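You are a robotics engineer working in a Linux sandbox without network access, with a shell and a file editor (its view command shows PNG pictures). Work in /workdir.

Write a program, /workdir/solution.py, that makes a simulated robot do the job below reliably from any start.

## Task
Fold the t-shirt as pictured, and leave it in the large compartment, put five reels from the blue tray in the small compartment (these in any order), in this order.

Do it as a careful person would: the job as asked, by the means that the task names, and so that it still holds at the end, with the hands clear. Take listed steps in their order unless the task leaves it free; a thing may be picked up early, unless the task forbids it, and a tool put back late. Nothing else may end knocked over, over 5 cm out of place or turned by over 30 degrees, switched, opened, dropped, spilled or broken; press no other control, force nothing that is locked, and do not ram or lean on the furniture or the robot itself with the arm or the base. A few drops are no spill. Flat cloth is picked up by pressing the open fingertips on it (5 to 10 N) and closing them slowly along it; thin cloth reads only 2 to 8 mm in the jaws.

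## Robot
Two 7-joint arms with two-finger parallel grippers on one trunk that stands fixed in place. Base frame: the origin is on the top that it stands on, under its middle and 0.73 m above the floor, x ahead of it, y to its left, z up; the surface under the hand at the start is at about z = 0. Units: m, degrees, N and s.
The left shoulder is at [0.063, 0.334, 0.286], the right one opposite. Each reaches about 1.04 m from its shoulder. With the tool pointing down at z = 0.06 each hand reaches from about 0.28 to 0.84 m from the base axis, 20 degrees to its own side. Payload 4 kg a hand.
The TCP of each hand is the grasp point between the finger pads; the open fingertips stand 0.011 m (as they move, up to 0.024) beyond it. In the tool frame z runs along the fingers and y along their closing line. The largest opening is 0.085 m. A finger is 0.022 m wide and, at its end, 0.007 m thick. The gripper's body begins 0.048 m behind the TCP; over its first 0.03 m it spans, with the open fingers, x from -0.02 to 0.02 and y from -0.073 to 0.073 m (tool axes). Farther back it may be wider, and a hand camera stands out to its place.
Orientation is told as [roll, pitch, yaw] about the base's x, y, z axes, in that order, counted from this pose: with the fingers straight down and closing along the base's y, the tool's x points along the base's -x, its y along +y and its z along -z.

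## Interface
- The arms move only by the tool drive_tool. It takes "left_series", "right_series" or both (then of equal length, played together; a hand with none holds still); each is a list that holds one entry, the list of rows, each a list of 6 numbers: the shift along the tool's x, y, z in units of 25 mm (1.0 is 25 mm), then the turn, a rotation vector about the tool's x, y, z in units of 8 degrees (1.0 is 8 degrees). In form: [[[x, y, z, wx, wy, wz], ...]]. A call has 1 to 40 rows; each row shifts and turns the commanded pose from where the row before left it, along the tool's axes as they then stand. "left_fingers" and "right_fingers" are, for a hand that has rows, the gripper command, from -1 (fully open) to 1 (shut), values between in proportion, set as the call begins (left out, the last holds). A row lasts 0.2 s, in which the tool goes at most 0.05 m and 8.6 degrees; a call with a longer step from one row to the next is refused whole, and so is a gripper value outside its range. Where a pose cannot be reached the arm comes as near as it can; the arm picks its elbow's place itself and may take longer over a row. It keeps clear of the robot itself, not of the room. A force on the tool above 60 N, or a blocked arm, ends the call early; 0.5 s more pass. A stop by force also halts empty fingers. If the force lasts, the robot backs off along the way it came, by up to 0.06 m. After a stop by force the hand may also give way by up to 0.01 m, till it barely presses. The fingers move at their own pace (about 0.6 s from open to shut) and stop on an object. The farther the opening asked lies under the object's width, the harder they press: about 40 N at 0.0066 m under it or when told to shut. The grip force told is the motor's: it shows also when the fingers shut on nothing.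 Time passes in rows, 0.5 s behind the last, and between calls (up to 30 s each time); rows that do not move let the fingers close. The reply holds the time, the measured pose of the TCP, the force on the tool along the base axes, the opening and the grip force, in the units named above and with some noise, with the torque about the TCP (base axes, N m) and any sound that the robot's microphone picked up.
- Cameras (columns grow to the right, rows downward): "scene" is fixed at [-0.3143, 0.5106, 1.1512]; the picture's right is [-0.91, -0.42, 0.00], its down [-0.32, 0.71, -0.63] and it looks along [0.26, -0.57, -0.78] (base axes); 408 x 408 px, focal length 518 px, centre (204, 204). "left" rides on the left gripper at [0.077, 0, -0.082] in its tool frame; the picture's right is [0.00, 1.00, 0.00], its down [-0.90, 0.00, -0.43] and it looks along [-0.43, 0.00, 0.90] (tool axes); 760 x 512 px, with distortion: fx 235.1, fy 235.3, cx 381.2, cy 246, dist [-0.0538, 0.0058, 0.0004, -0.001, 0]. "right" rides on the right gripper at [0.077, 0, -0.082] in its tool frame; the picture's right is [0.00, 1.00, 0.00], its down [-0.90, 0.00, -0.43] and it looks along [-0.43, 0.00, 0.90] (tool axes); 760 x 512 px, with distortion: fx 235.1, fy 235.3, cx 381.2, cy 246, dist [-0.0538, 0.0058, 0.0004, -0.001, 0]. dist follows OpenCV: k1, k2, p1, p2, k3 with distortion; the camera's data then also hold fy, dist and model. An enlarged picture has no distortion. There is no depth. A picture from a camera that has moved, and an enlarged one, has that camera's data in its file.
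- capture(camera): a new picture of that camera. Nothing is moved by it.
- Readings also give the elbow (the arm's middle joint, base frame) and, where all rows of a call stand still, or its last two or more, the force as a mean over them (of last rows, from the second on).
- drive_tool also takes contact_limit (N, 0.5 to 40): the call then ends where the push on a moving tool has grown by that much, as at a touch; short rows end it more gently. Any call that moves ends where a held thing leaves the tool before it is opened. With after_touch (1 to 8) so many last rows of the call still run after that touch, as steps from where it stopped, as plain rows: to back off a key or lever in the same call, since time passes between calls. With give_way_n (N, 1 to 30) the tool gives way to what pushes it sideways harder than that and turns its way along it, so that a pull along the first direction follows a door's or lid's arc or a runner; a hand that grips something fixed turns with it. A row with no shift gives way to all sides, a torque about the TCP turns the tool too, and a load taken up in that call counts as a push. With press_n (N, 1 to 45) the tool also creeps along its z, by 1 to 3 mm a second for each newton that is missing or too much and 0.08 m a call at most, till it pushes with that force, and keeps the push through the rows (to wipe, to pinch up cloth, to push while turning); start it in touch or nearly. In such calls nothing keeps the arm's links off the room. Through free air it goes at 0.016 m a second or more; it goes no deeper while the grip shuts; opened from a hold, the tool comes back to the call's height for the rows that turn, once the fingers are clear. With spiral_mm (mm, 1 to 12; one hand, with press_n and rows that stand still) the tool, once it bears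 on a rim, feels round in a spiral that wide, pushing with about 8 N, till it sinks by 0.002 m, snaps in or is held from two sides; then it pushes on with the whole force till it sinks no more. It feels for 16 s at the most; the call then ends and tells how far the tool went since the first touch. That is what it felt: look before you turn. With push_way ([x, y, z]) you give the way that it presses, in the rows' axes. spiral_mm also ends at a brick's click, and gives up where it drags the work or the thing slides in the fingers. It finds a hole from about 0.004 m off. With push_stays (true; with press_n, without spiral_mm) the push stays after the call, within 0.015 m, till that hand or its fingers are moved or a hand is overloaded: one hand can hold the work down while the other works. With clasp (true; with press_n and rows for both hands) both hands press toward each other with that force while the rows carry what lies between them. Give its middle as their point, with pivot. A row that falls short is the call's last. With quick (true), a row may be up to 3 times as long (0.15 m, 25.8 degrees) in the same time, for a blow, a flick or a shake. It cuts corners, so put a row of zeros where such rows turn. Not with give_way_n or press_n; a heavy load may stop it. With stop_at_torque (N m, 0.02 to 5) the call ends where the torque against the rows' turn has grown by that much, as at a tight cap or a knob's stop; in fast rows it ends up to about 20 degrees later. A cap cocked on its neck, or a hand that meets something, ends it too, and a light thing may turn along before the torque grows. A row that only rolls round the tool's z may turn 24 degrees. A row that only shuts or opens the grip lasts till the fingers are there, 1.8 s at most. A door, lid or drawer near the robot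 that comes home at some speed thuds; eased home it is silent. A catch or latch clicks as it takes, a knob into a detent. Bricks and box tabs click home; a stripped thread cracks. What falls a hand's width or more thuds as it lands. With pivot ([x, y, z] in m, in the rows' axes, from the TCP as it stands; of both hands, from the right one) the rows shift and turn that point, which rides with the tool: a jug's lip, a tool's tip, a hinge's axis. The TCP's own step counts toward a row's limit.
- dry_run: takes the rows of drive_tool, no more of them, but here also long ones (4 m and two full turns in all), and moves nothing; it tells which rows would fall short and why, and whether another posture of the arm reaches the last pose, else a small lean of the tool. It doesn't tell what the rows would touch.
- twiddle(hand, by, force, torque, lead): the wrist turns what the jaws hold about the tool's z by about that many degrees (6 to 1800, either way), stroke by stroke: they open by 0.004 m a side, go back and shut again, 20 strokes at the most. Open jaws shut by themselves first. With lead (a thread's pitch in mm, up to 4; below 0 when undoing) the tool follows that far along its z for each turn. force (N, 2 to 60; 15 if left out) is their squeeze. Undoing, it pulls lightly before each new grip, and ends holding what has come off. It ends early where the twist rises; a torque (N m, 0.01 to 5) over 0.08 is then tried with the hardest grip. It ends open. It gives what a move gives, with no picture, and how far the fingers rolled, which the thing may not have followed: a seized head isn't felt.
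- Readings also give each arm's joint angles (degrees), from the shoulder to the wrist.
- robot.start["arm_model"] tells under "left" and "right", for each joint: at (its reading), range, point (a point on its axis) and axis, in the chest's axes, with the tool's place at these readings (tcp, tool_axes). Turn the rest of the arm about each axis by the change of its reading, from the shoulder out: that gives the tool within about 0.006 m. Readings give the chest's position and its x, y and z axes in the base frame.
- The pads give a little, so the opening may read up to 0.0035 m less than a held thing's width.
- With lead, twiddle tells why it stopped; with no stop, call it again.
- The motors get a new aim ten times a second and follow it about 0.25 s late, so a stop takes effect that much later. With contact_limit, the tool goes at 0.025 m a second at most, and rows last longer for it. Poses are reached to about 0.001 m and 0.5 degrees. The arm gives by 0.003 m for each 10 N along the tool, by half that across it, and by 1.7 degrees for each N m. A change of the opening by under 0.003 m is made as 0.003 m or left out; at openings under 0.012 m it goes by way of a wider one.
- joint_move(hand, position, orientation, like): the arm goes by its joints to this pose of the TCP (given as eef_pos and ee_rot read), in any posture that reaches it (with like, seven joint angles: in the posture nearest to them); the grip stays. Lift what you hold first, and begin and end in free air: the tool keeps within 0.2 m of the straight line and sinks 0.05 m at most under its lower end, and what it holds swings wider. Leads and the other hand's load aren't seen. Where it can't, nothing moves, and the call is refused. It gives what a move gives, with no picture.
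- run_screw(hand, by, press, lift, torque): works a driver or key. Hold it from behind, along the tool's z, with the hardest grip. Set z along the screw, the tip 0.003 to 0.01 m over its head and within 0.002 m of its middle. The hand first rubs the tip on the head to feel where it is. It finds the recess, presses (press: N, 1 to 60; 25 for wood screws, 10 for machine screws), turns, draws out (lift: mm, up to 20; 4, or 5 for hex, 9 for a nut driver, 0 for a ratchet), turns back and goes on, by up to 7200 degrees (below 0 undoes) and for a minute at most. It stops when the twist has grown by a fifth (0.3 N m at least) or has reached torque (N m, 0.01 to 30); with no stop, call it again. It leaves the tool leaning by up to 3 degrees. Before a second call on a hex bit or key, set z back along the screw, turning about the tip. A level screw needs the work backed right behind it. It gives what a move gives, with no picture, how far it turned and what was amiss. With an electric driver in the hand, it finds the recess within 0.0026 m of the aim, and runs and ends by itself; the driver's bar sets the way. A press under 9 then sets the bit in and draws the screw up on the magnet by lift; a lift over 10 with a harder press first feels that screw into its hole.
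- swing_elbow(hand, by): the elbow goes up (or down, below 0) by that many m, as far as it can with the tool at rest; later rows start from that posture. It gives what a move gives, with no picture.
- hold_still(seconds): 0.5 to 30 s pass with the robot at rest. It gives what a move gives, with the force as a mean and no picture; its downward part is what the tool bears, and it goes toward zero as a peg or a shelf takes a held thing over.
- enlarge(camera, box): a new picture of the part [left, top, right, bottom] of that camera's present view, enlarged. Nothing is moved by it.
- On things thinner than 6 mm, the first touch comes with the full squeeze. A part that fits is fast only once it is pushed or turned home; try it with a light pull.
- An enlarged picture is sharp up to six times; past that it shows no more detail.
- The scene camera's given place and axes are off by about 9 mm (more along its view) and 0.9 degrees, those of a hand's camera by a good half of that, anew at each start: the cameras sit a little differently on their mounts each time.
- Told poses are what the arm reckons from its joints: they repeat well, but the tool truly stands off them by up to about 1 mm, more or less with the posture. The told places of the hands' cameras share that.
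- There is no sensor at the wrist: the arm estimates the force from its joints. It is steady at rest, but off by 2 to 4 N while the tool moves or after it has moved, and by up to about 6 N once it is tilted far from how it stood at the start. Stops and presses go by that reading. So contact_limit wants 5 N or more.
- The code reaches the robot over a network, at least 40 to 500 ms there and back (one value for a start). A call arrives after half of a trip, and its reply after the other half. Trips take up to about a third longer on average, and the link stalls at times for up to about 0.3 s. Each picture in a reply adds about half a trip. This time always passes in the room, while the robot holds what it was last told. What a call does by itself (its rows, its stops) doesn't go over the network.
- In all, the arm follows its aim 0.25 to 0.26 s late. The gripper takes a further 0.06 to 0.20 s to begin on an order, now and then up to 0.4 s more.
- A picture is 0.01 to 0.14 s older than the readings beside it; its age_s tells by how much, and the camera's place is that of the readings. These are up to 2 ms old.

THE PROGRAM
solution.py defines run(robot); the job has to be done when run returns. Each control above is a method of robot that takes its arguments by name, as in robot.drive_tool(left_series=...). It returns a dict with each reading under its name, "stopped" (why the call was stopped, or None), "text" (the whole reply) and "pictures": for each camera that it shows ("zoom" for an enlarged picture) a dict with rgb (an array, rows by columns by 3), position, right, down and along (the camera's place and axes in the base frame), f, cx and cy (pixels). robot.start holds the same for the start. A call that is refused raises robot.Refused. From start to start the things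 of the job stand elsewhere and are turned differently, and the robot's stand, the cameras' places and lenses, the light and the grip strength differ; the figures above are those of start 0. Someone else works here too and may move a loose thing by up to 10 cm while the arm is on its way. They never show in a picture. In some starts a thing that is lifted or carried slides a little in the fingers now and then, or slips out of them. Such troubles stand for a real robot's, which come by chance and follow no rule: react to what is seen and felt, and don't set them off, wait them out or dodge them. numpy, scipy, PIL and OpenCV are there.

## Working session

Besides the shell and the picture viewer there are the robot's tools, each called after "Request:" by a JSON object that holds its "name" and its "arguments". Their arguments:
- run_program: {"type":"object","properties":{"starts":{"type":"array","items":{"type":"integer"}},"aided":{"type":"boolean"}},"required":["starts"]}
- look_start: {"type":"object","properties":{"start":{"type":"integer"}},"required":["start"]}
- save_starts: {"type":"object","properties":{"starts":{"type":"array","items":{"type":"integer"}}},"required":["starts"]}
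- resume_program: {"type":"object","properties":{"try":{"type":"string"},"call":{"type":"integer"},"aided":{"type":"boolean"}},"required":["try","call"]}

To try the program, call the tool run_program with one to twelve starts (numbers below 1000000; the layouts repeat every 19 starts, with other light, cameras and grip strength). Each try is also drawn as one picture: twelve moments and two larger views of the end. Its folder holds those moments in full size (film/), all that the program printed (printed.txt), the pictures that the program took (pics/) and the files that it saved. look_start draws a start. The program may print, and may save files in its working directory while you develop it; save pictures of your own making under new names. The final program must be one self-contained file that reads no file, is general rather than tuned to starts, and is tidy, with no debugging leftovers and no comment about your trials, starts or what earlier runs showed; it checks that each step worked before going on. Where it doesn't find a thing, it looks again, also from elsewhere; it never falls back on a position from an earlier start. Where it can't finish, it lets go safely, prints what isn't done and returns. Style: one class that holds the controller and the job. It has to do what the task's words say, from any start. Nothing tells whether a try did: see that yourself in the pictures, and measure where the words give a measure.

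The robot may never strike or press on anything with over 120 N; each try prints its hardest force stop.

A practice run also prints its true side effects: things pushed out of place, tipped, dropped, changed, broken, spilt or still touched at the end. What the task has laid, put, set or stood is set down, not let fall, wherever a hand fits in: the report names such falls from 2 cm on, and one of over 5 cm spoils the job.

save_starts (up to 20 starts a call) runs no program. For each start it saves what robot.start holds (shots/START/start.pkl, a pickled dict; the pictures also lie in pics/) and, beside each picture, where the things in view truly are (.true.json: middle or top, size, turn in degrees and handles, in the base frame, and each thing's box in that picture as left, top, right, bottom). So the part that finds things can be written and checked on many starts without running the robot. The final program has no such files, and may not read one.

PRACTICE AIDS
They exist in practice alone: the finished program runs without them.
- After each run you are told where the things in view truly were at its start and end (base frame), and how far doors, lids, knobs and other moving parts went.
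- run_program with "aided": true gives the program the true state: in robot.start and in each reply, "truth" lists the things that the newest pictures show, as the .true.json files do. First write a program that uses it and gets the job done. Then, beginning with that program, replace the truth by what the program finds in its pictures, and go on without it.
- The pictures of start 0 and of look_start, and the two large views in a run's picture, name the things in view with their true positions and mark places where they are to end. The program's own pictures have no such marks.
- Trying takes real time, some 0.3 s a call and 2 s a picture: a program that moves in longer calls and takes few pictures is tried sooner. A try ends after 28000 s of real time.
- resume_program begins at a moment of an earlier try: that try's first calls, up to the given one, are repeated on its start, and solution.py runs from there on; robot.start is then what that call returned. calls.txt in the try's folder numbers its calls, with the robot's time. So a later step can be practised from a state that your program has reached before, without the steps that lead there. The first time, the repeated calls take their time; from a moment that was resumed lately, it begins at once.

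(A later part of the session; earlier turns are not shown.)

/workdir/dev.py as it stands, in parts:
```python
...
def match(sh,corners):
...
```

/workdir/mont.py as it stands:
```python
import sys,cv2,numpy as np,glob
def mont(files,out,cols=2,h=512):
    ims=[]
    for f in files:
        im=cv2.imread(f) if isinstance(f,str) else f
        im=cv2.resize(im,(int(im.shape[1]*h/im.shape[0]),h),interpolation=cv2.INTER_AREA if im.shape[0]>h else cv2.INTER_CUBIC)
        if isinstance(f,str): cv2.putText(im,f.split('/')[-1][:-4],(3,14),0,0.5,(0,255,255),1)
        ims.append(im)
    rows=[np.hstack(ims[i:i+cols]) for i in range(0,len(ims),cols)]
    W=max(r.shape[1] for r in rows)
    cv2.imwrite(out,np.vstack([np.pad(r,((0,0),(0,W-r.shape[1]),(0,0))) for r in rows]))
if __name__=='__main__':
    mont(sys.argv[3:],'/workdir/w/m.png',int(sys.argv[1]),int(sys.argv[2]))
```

View /workdir/w/m.png

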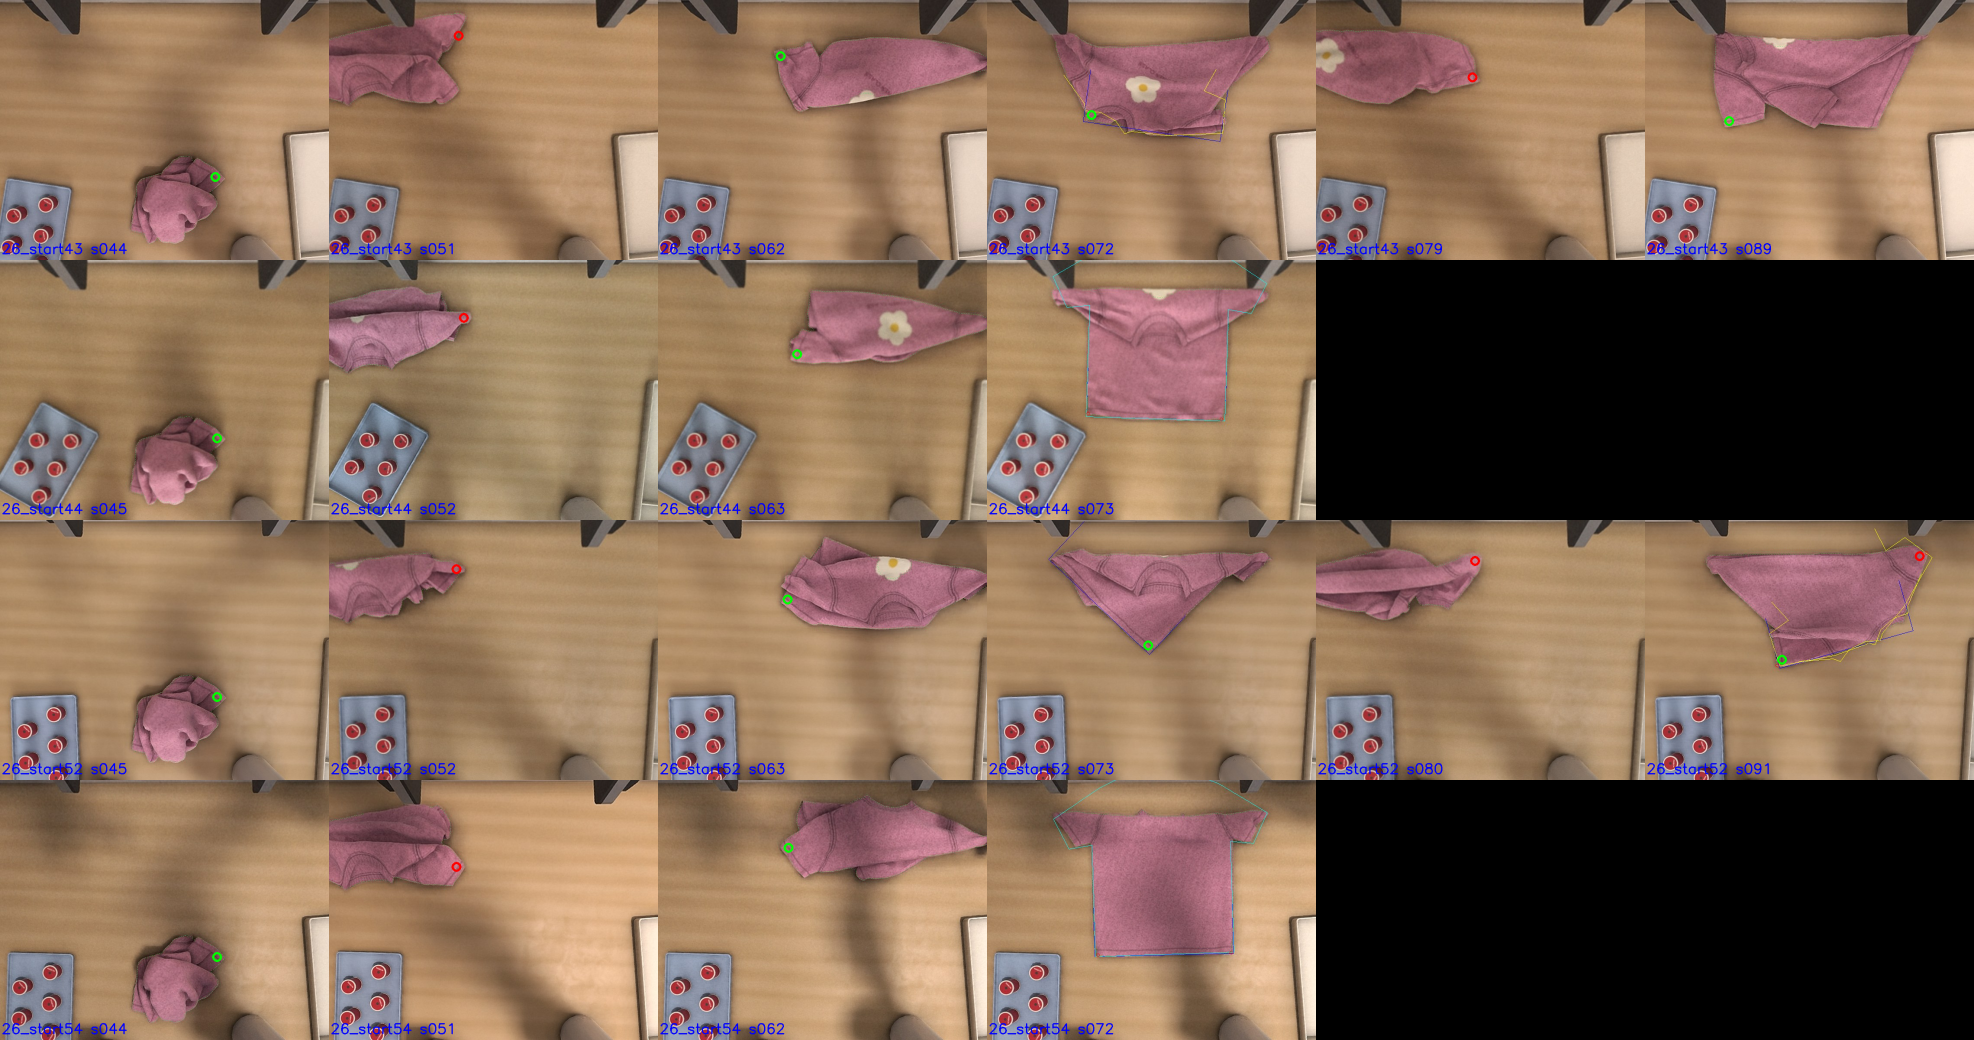

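```bash
cd /workdir && cat > chain.py <<'E'
import sys,glob,re,cv2,numpy as np
from mont import mont
# the states that the spread loop saw, with the pinches that followed
pats,cols,h=sys.argv[1].split(','),int(sys.argv[2]),int(sys.argv[3])
ims=[]
for pat in pats:
  for R in sorted(glob.glob('/workdir/runs/'+pat)):
    L=open(R+'/log.txt').read().split('\n'); row=[]; on=False
    for i,l in enumerate(L):
        if l.startswith('   shirt s'):
            on=L[i+1].startswith('   match 4')
            if on: row.append([l.split()[1],[],' '.join(m.split()[-1] for m in L[i+1:i+5] if 'match' in m)])
        if re.match(r'>+ pinch ',l) and on: row[-1][1]+=[(h_[0],float(x),float(y)) for h_,x,y in re.findall(r'(left|right):\(\[([-\d.]+),([-\d.]+)',l)]; on=False
    for f,ps,t in row[1:]:
        im=cv2.imread(R+'/'+f)
        for h_,x,y in ps: cv2.circle(im,(int((0.42-y)*1000)-170,int((0.65-x)*1000)),9,(0,255,0) if h_=='l' else (0,0,255),3)
        im=im[:520,100:720]; cv2.putText(im,f"{R[-2:]} {f[:4]} {t}",(3,505),0,1.0,(255,0,0),2); ims.append(im)
    ims+=[np.zeros((520,620,3),np.uint8)]*(-len(ims)%cols)
mont(ims,'/workdir/w/m.png',cols,h)
E
python chain.py '026*45,026*46,026*50' 6 270
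```

```text
(no output)
```

View /workdir/w/m.png

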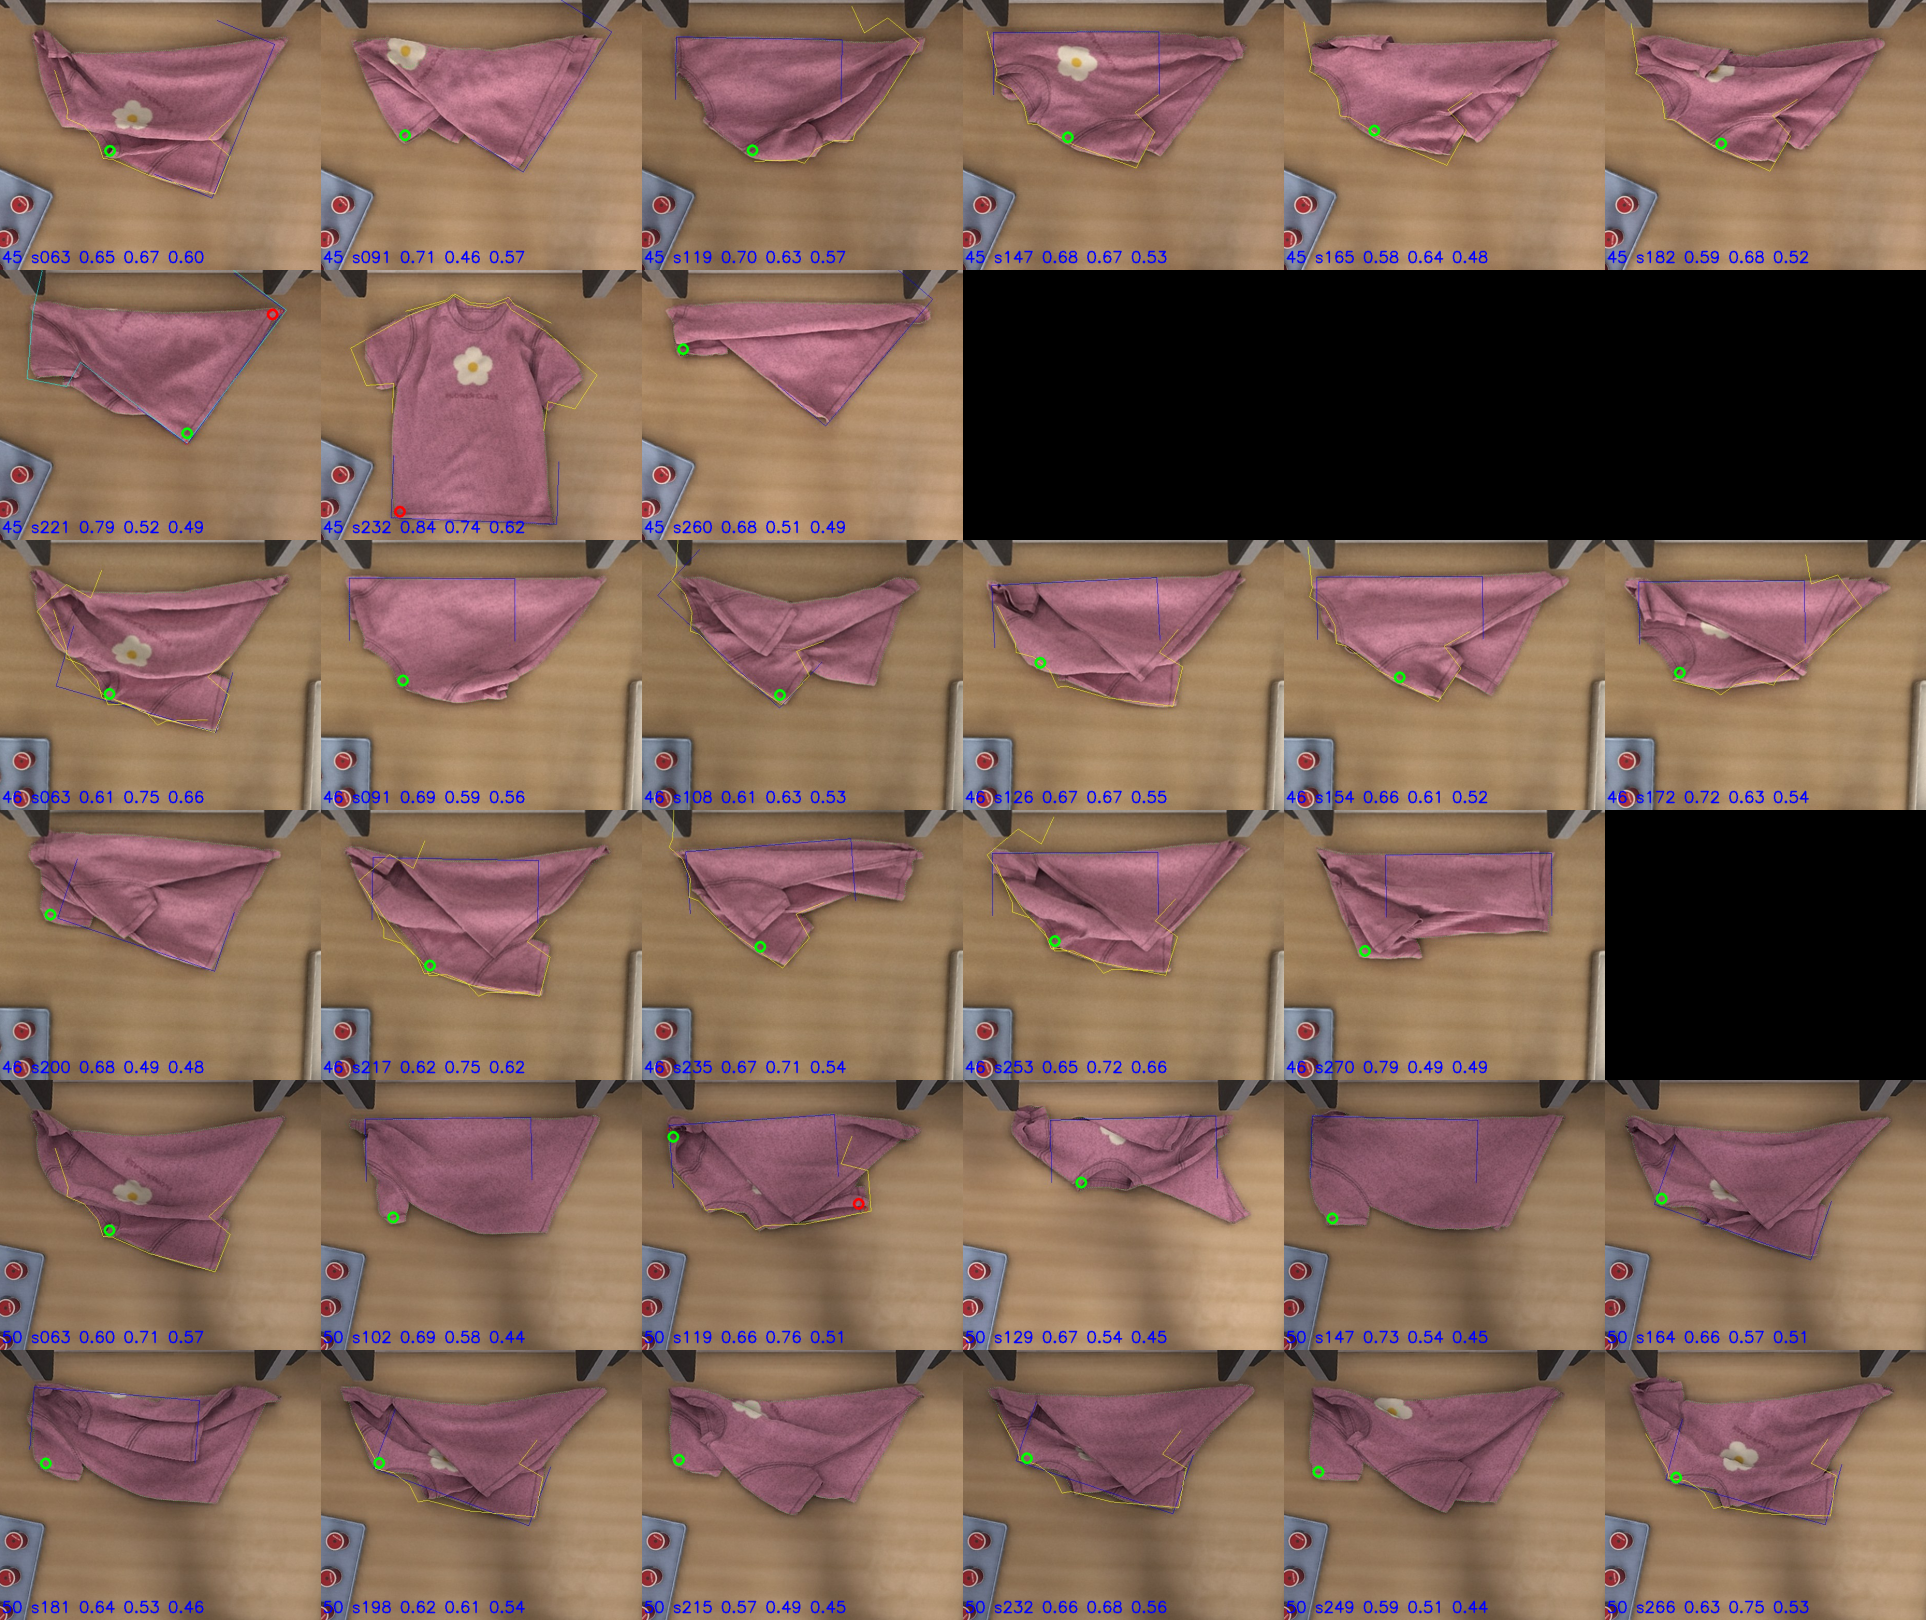

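```bash
cd /workdir && cat > folds.py <<'E'
import sys,glob,re,cv2,numpy as np
from mont import mont
pats,cols,h=sys.argv[1].split(','),int(sys.argv[2]),int(sys.argv[3])
ims=[]
for pat in pats:
  for R in sorted(glob.glob('/workdir/runs/'+pat)):
    L=open(R+'/log.txt').read().split('\n'); on=False; rows=[]; last=None
    for i,l in enumerate(L):
        if re.match(r'>+ fold_sides ',l): on=True; rows.append([last])
        if re.match(r'>+ (spread|pack_reels|recover) ',l): on=False
        if l.startswith('   shirt s'):
            last=[l.split()[1],[]]
            if on: rows[-1].append(last)
        if re.match(r'>+ pinch ',l) and on: last[1]+=[(h_[0],float(x),float(y)) for h_,x,y in re.findall(r'(left|right):\(\[([-\d.]+),([-\d.]+)',l)]
    for row in rows:
        for f,ps in row[:cols]:
            im=cv2.imread(R+'/'+f)
            for h_,x,y in ps:
                if x>0.3: cv2.circle(im,(int((0.42-y)*1000)-170,int((0.65-x)*1000)),5,(0,255,0) if h_=='l' else (0,0,255),2)
            im=im[20:530,140:660]; cv2.putText(im,f"{R[-10:]} {f[:4]}",(3,503),0,0.8,(255,0,0),2); ims.append(im)
        ims+=[np.zeros((510,520,3),np.uint8)]*(cols-len(row[:cols]))
mont(ims,'/workdir/w/m.png',cols,h)
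E
python folds.py '026*43,026*47,026*53' 5 360
```

```text
(no output)
```

View /workdir/w/m.png

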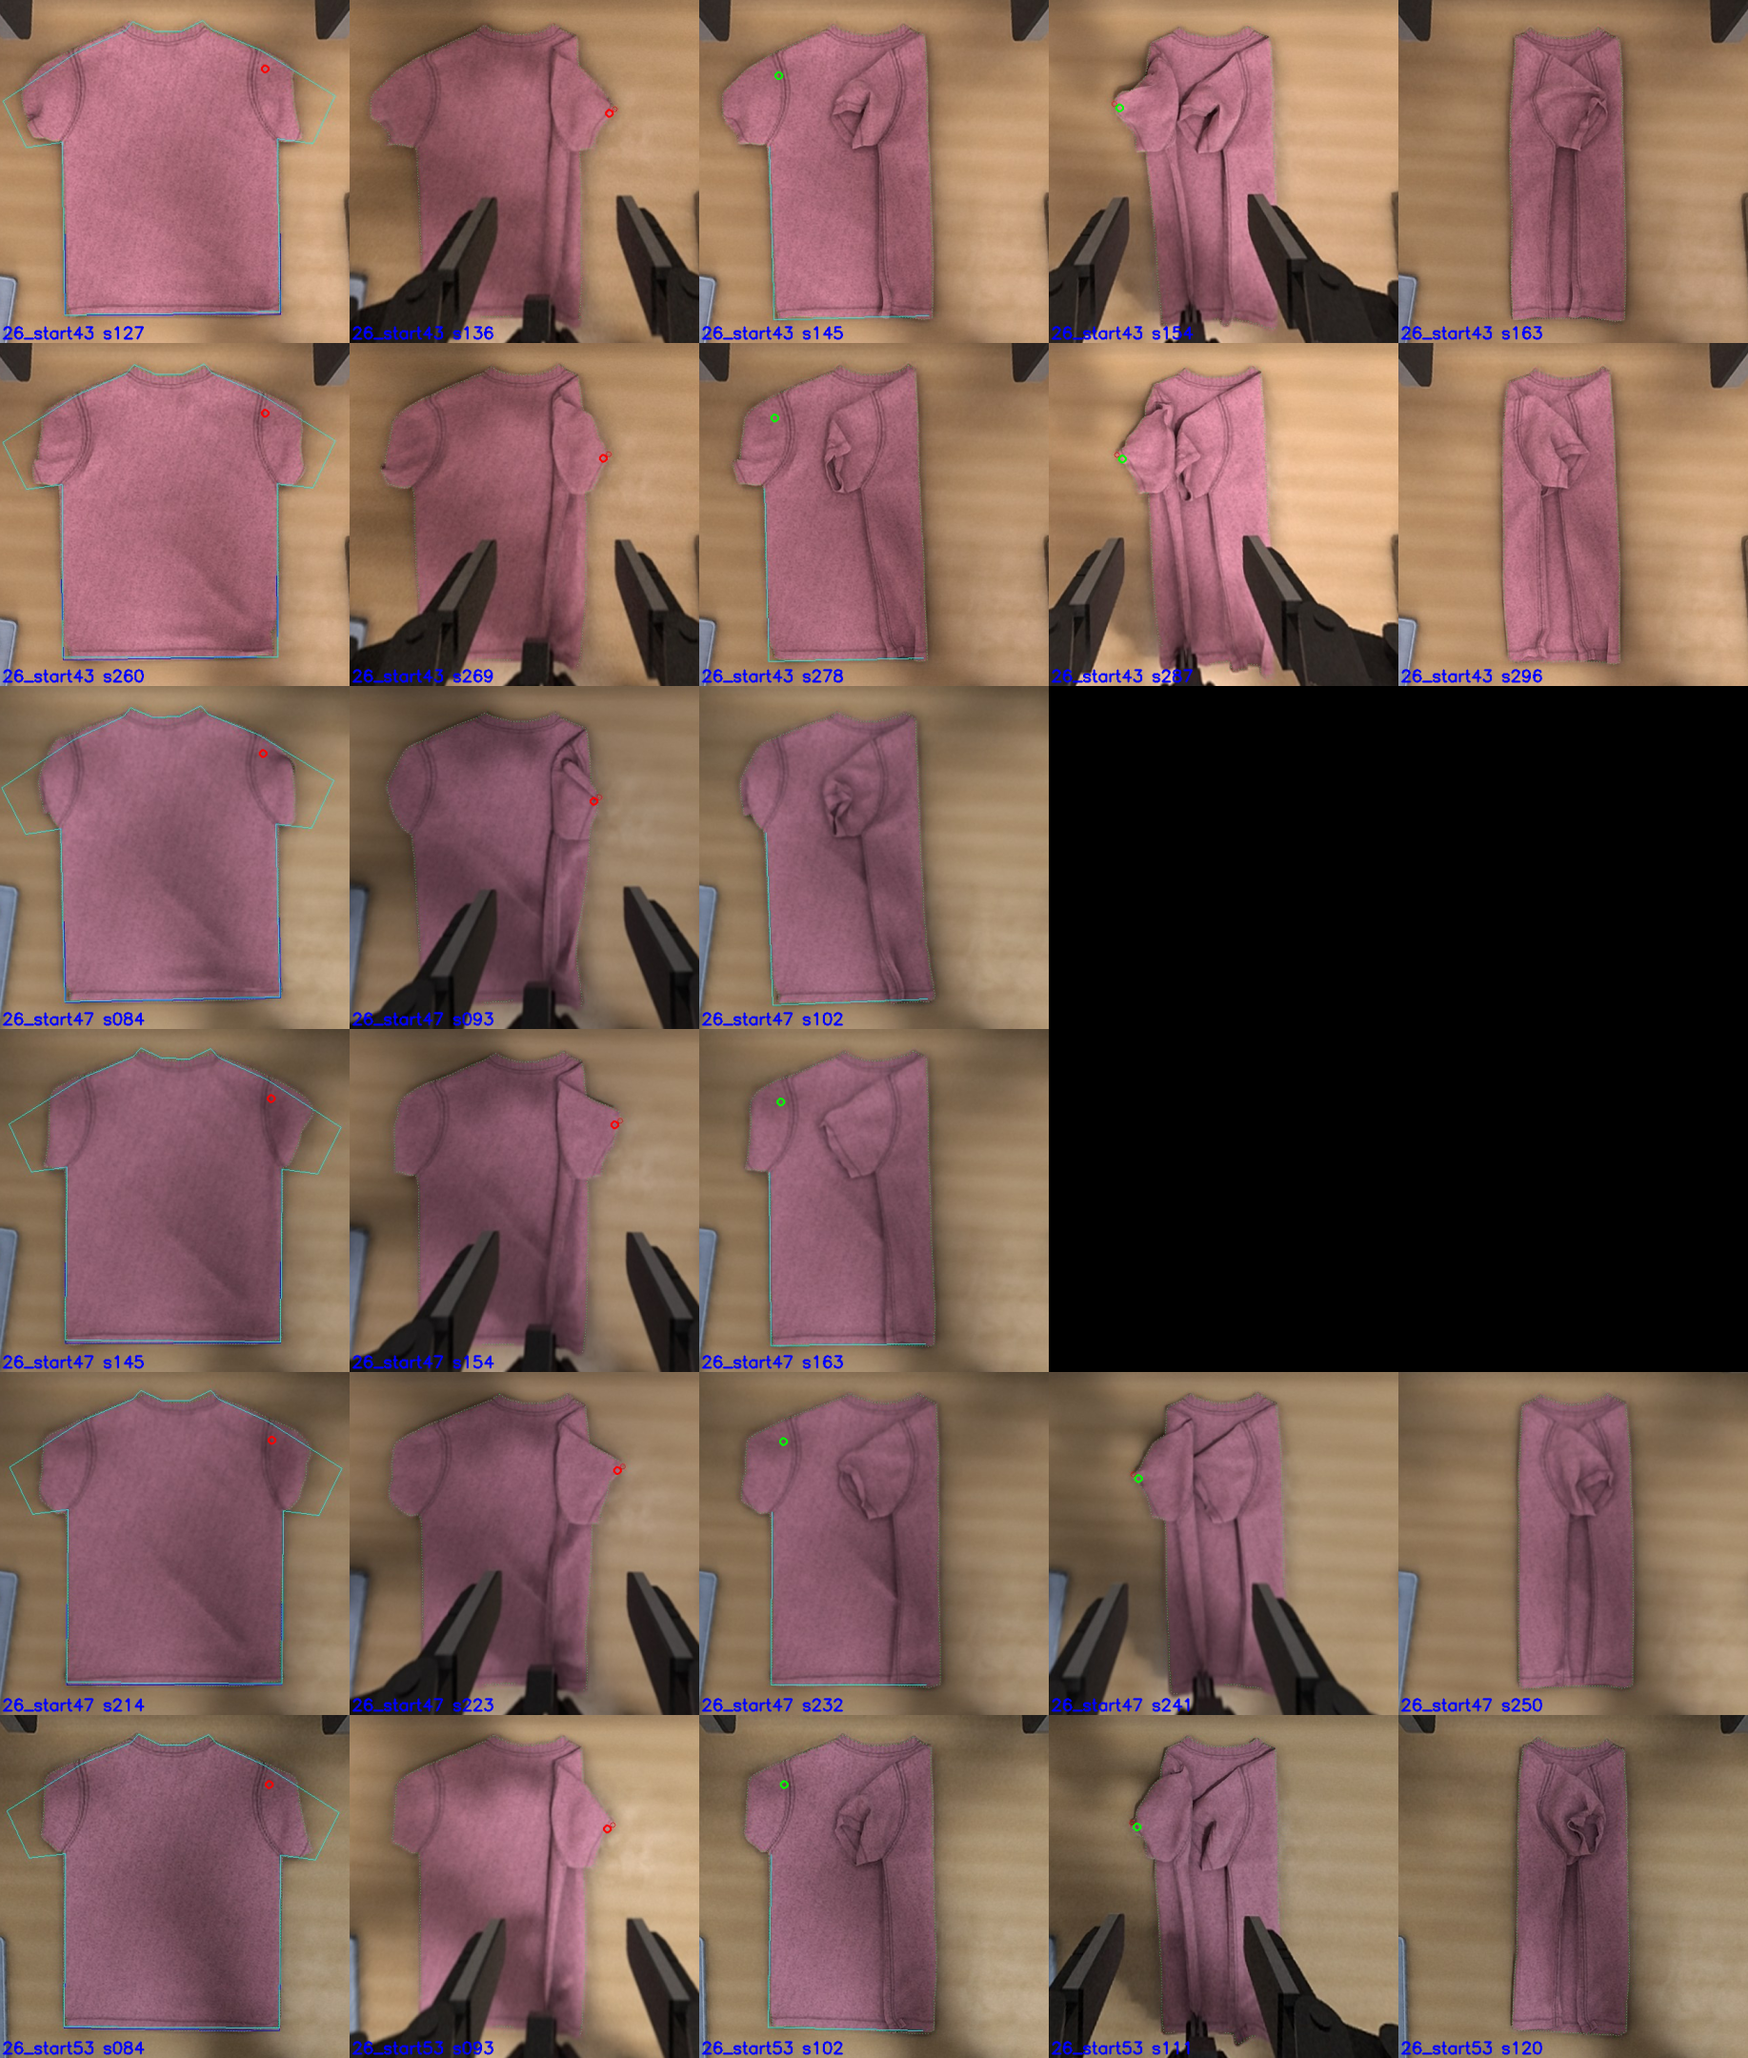

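```bash
cd /workdir && python folds.py '026*44,026*48,026*54,026*49' 8 245; grep -h -E '^< *|^<<+ (fold_sides|fold_hem|measure_packet|inspect)' runs/026*/log.txt | grep -E 'fold_sides|fold_hem|inspect|measure' | cut -c1-220
```

```text
<<< fold_sides FAILED @163 the sides did not fold straight
<<< fold_sides FAILED @296 the sides did not fold straight
<<< fold_sides FAILED @93 a corner of the shirt is not where it should be
<<< fold_sides pose[0.158,-0.150,-1.399] w[172,177,181,184,183,182,182,182,180] near[0,2,1,1,1,0,0,-1,-4] far[424,433,425,418,415,412,417,418,413]
<<<< measure_packet pose[0.365,-0.153,-3.082] w[190,187,185,182,180,179,181,179,169] near[2,1,0,-1,-1,-1,0,1,2] far[204,208,200,197,196,205,211,215,219]
<<< fold_hem pose[0.365,-0.153,-3.082] w[190,187,185,182,180,179,181,179,169] near[2,1,0,-1,-1,-1,0,1,2] far[204,208,200,197,196,205,211,215,219]
<<<< measure_packet pose[0.365,-0.154,-2.906] w[191,188,187,186,181,180,180,179,169] near[3,2,0,-1,-2,-1,-1,0,3] far[204,209,200,197,196,206,212,215,220]
<<<< measure_packet pose[0.302,-0.158,2.041] w[190,195,197,194,192,188,187,190,189] near[0,0,1,2,3,4,-3,-11,-5] far[219,218,218,218,217,217,216,215,211]
<<< inspect ()
<<< fold_sides FAILED @102 the first side did not fold straight
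<<< fold_sides FAILED @168 the left hand has no hold of the cloth
<<< fold_sides pose[0.161,-0.154,0.441] w[171,172,173,172,171,169,169,166,160] near[-3,0,2,2,2,1,0,0,-2] far[427,436,429,423,422,424,429,435,425]
<<<< measure_packet pose[0.378,-0.157,2.752] w[174,169,168,168,165,164,162,166,165] near[-2,-1,-1,-1,0,1,2,4,4] far[205,203,205,207,197,202,202,203,204]
<<< fold_hem pose[0.378,-0.157,2.752] w[174,169,168,168,165,164,162,166,165] near[-2,-1,-1,-1,0,1,2,4,4] far[205,203,205,207,197,202,202,203,204]
<<<< measure_packet pose[0.378,-0.158,3.098] w[176,171,169,169,166,164,164,166,165] near[-3,-2,-2,-1,0,0,1,2,4] far[204,202,204,206,197,202,203,203,203]
<<<< measure_packet pose[0.302,-0.153,0.949] w[164,170,174,175,171,169,167,170,177] near[1,-8,0,3,3,1,-1,-9,-1] far[221,223,224,225,223,221,219,216,212]
<<< inspect ()
<<< fold_sides pose[0.160,-0.154,0.705] w[169,173,177,173,171,170,171,171,170] near[-4,-2,-1,-1,0,0,0,1,0] far[421,431,424,420,418,421,427,436,427]
<<<< measure_packet pose[0.369,-0.154,2.895] w[176,176,176,177,178,177,173,172,171] near[0,0,-1,-1,-1,0,0,0,1] far[209,210,209,211,206,209,211,212,213]
<<< fold_hem pose[0.369,-0.154,2.895] w[176,176,176,177,178,177,173,172,171] near[0,0,-1,-1,-1,0,0,0,1] far[209,210,209,211,206,209,211,212,213]
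<<<< measure_packet pose[0.369,-0.157,4.272] w[179,177,180,180,179,177,175,173,139] near[-1,-1,-1,-1,0,0,0,2,3] far[178,210,209,210,207,210,213,214,215]
<<<< measure_packet pose[0.305,-0.166,4.570] w[181,183,184,182,181,181,176,177,176] near[5,-4,1,4,3,0,-5,-15,-7] far[213,215,215,215,216,215,214,212,210]
<<< inspect (something sticks out)
<<< fold_sides FAILED @298 the sides did not fold straight
<<< fold_sides FAILED @102 the first side did not fold straight
<<< fold_sides FAILED @181 the sides did not fold straight
<<< fold_sides FAILED @270 the sides did not fold straight
<<< fold_sides FAILED @120 the sides did not fold straight
<<< fold_sides pose[0.161,-0.154,0.185] w[165,168,170,170,171,169,169,168,167] near[-4,-3,0,0,1,1,1,1,-1] far[418,432,426,423,422,421,425,432,425]
<<<< measure_packet pose[0.373,-0.148,-0.237] w[173,173,174,173,173,171,170,173,166] near[1,1,0,0,-1,0,0,0,-1] far[219,214,213,213,211,213,213,213,218]
<<< fold_hem pose[0.373,-0.148,-0.237] w[173,173,174,173,173,171,170,173,166] near[1,1,0,0,-1,0,0,0,-1] far[219,214,213,213,211,213,213,213,218]
<<<< measure_packet pose[0.373,-0.149,0.390] w[173,173,174,174,173,171,170,173,166] near[1,1,0,0,0,0,0,0,0] far[219,214,213,214,211,213,214,213,218]
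<<<< measure_packet pose[0.312,-0.159,2.155] w[178,181,183,180,177,172,168,169,170] near[0,-7,-1,1,2,0,-3,-11,1] far[204,205,205,206,207,208,208,207,205]
<<< inspect ()
```

View /workdir/w/m.png

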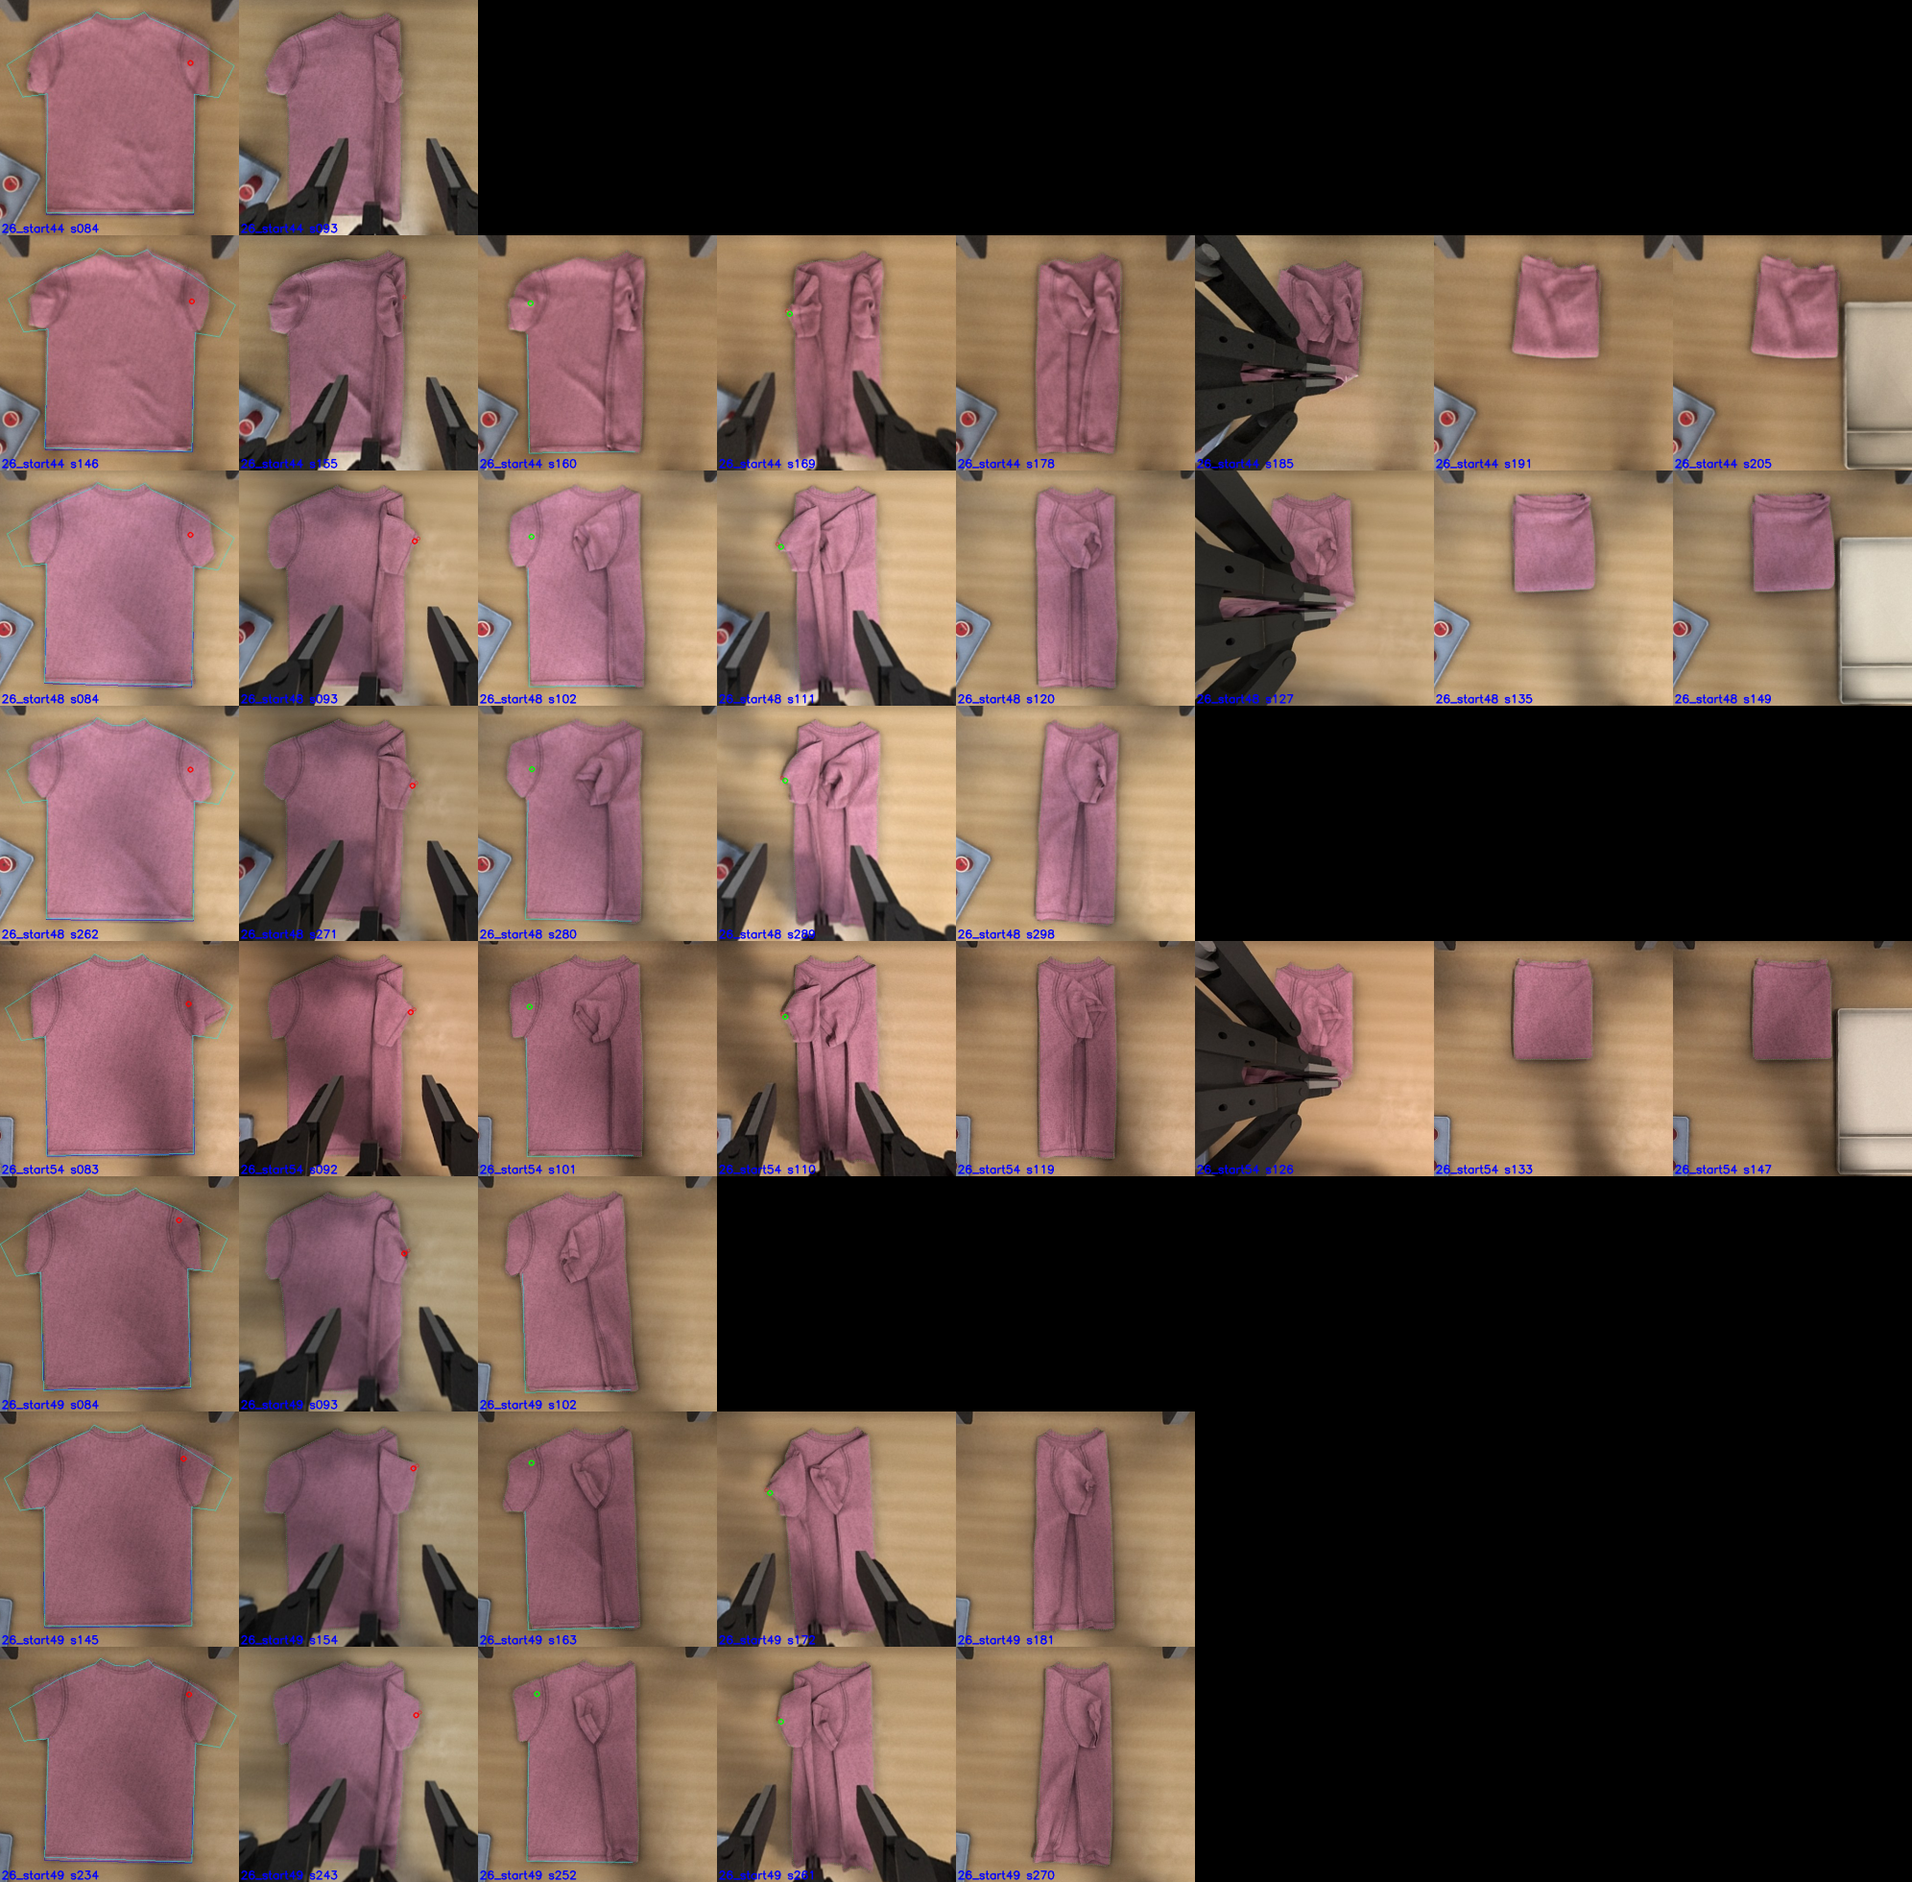

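```bash
cd /workdir && cat t_h.py; python - <<'E'
import cv2,numpy as np
from mont import mont
ims=[cv2.imread(f'runs/026_start{s}/s{n}.jpg')[120:470,230:580] for s,n in((44,229),(47,302),(48,173),(54,171))]
mont([cv2.resize(i,None,fx=1.4,fy=1.4,interpolation=cv2.INTER_CUBIC) for i in ims],'w/m.png',4,490)
E
ls start0 start0/pics; ls w | head -50
```

```text
from dev import *
a=pic_of('021_start0',134); b=pic_of('021_start0',131)
print(a['file'],b['file'],a['position'],b['position'],a['rgb'].shape,a['f'],b['f'])
area=(0.26,0.55,-0.28,-0.03)
zs=np.arange(0,0.055,0.001); sc=[]
def hp(v):
    g=v.rgb.astype(np.float32).mean(-1); g=cv2.GaussianBlur(g,(0,0),1.2); g=g-cv2.GaussianBlur(g,(0,0),6); return g
for z in zs:
    A,B=hp(top_view(a,area,z)),hp(top_view(b,area,z))
    f=lambda x:cv2.GaussianBlur(x,(0,0),7)
    sc.append(f(A*B)/np.sqrt(f(A*A)*f(B*B)+1e-3))
sc=np.array(sc); h=zs[sc.argmax(0)]*1000; conf=sc.max(0)
v=top_view(a,area,0.025)
col=cv2.applyColorMap((h*255/55).astype(np.uint8),cv2.COLORMAP_JET)[...,::-1].copy(); col[conf<0.3]=0
save('w/m.png',cv2.resize(np.hstack([v.rgb,top_view(b,area,0.025).rgb,col]),None,fx=2.4,fy=2.4))
print(h[40:250:15,40:220:15].astype(int))
start0:
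pics

start0/pics:
000_left.json
000_left.png
000_right.json
000_right.png
000_scene.json
000_scene.png
cal.pkl
col.py
heaps.pkl
leaf.py
log.txt
m.png
m1.png
m2.png
o.png
o19.py
scenes0.png
scenes1.png
states.pkl
```

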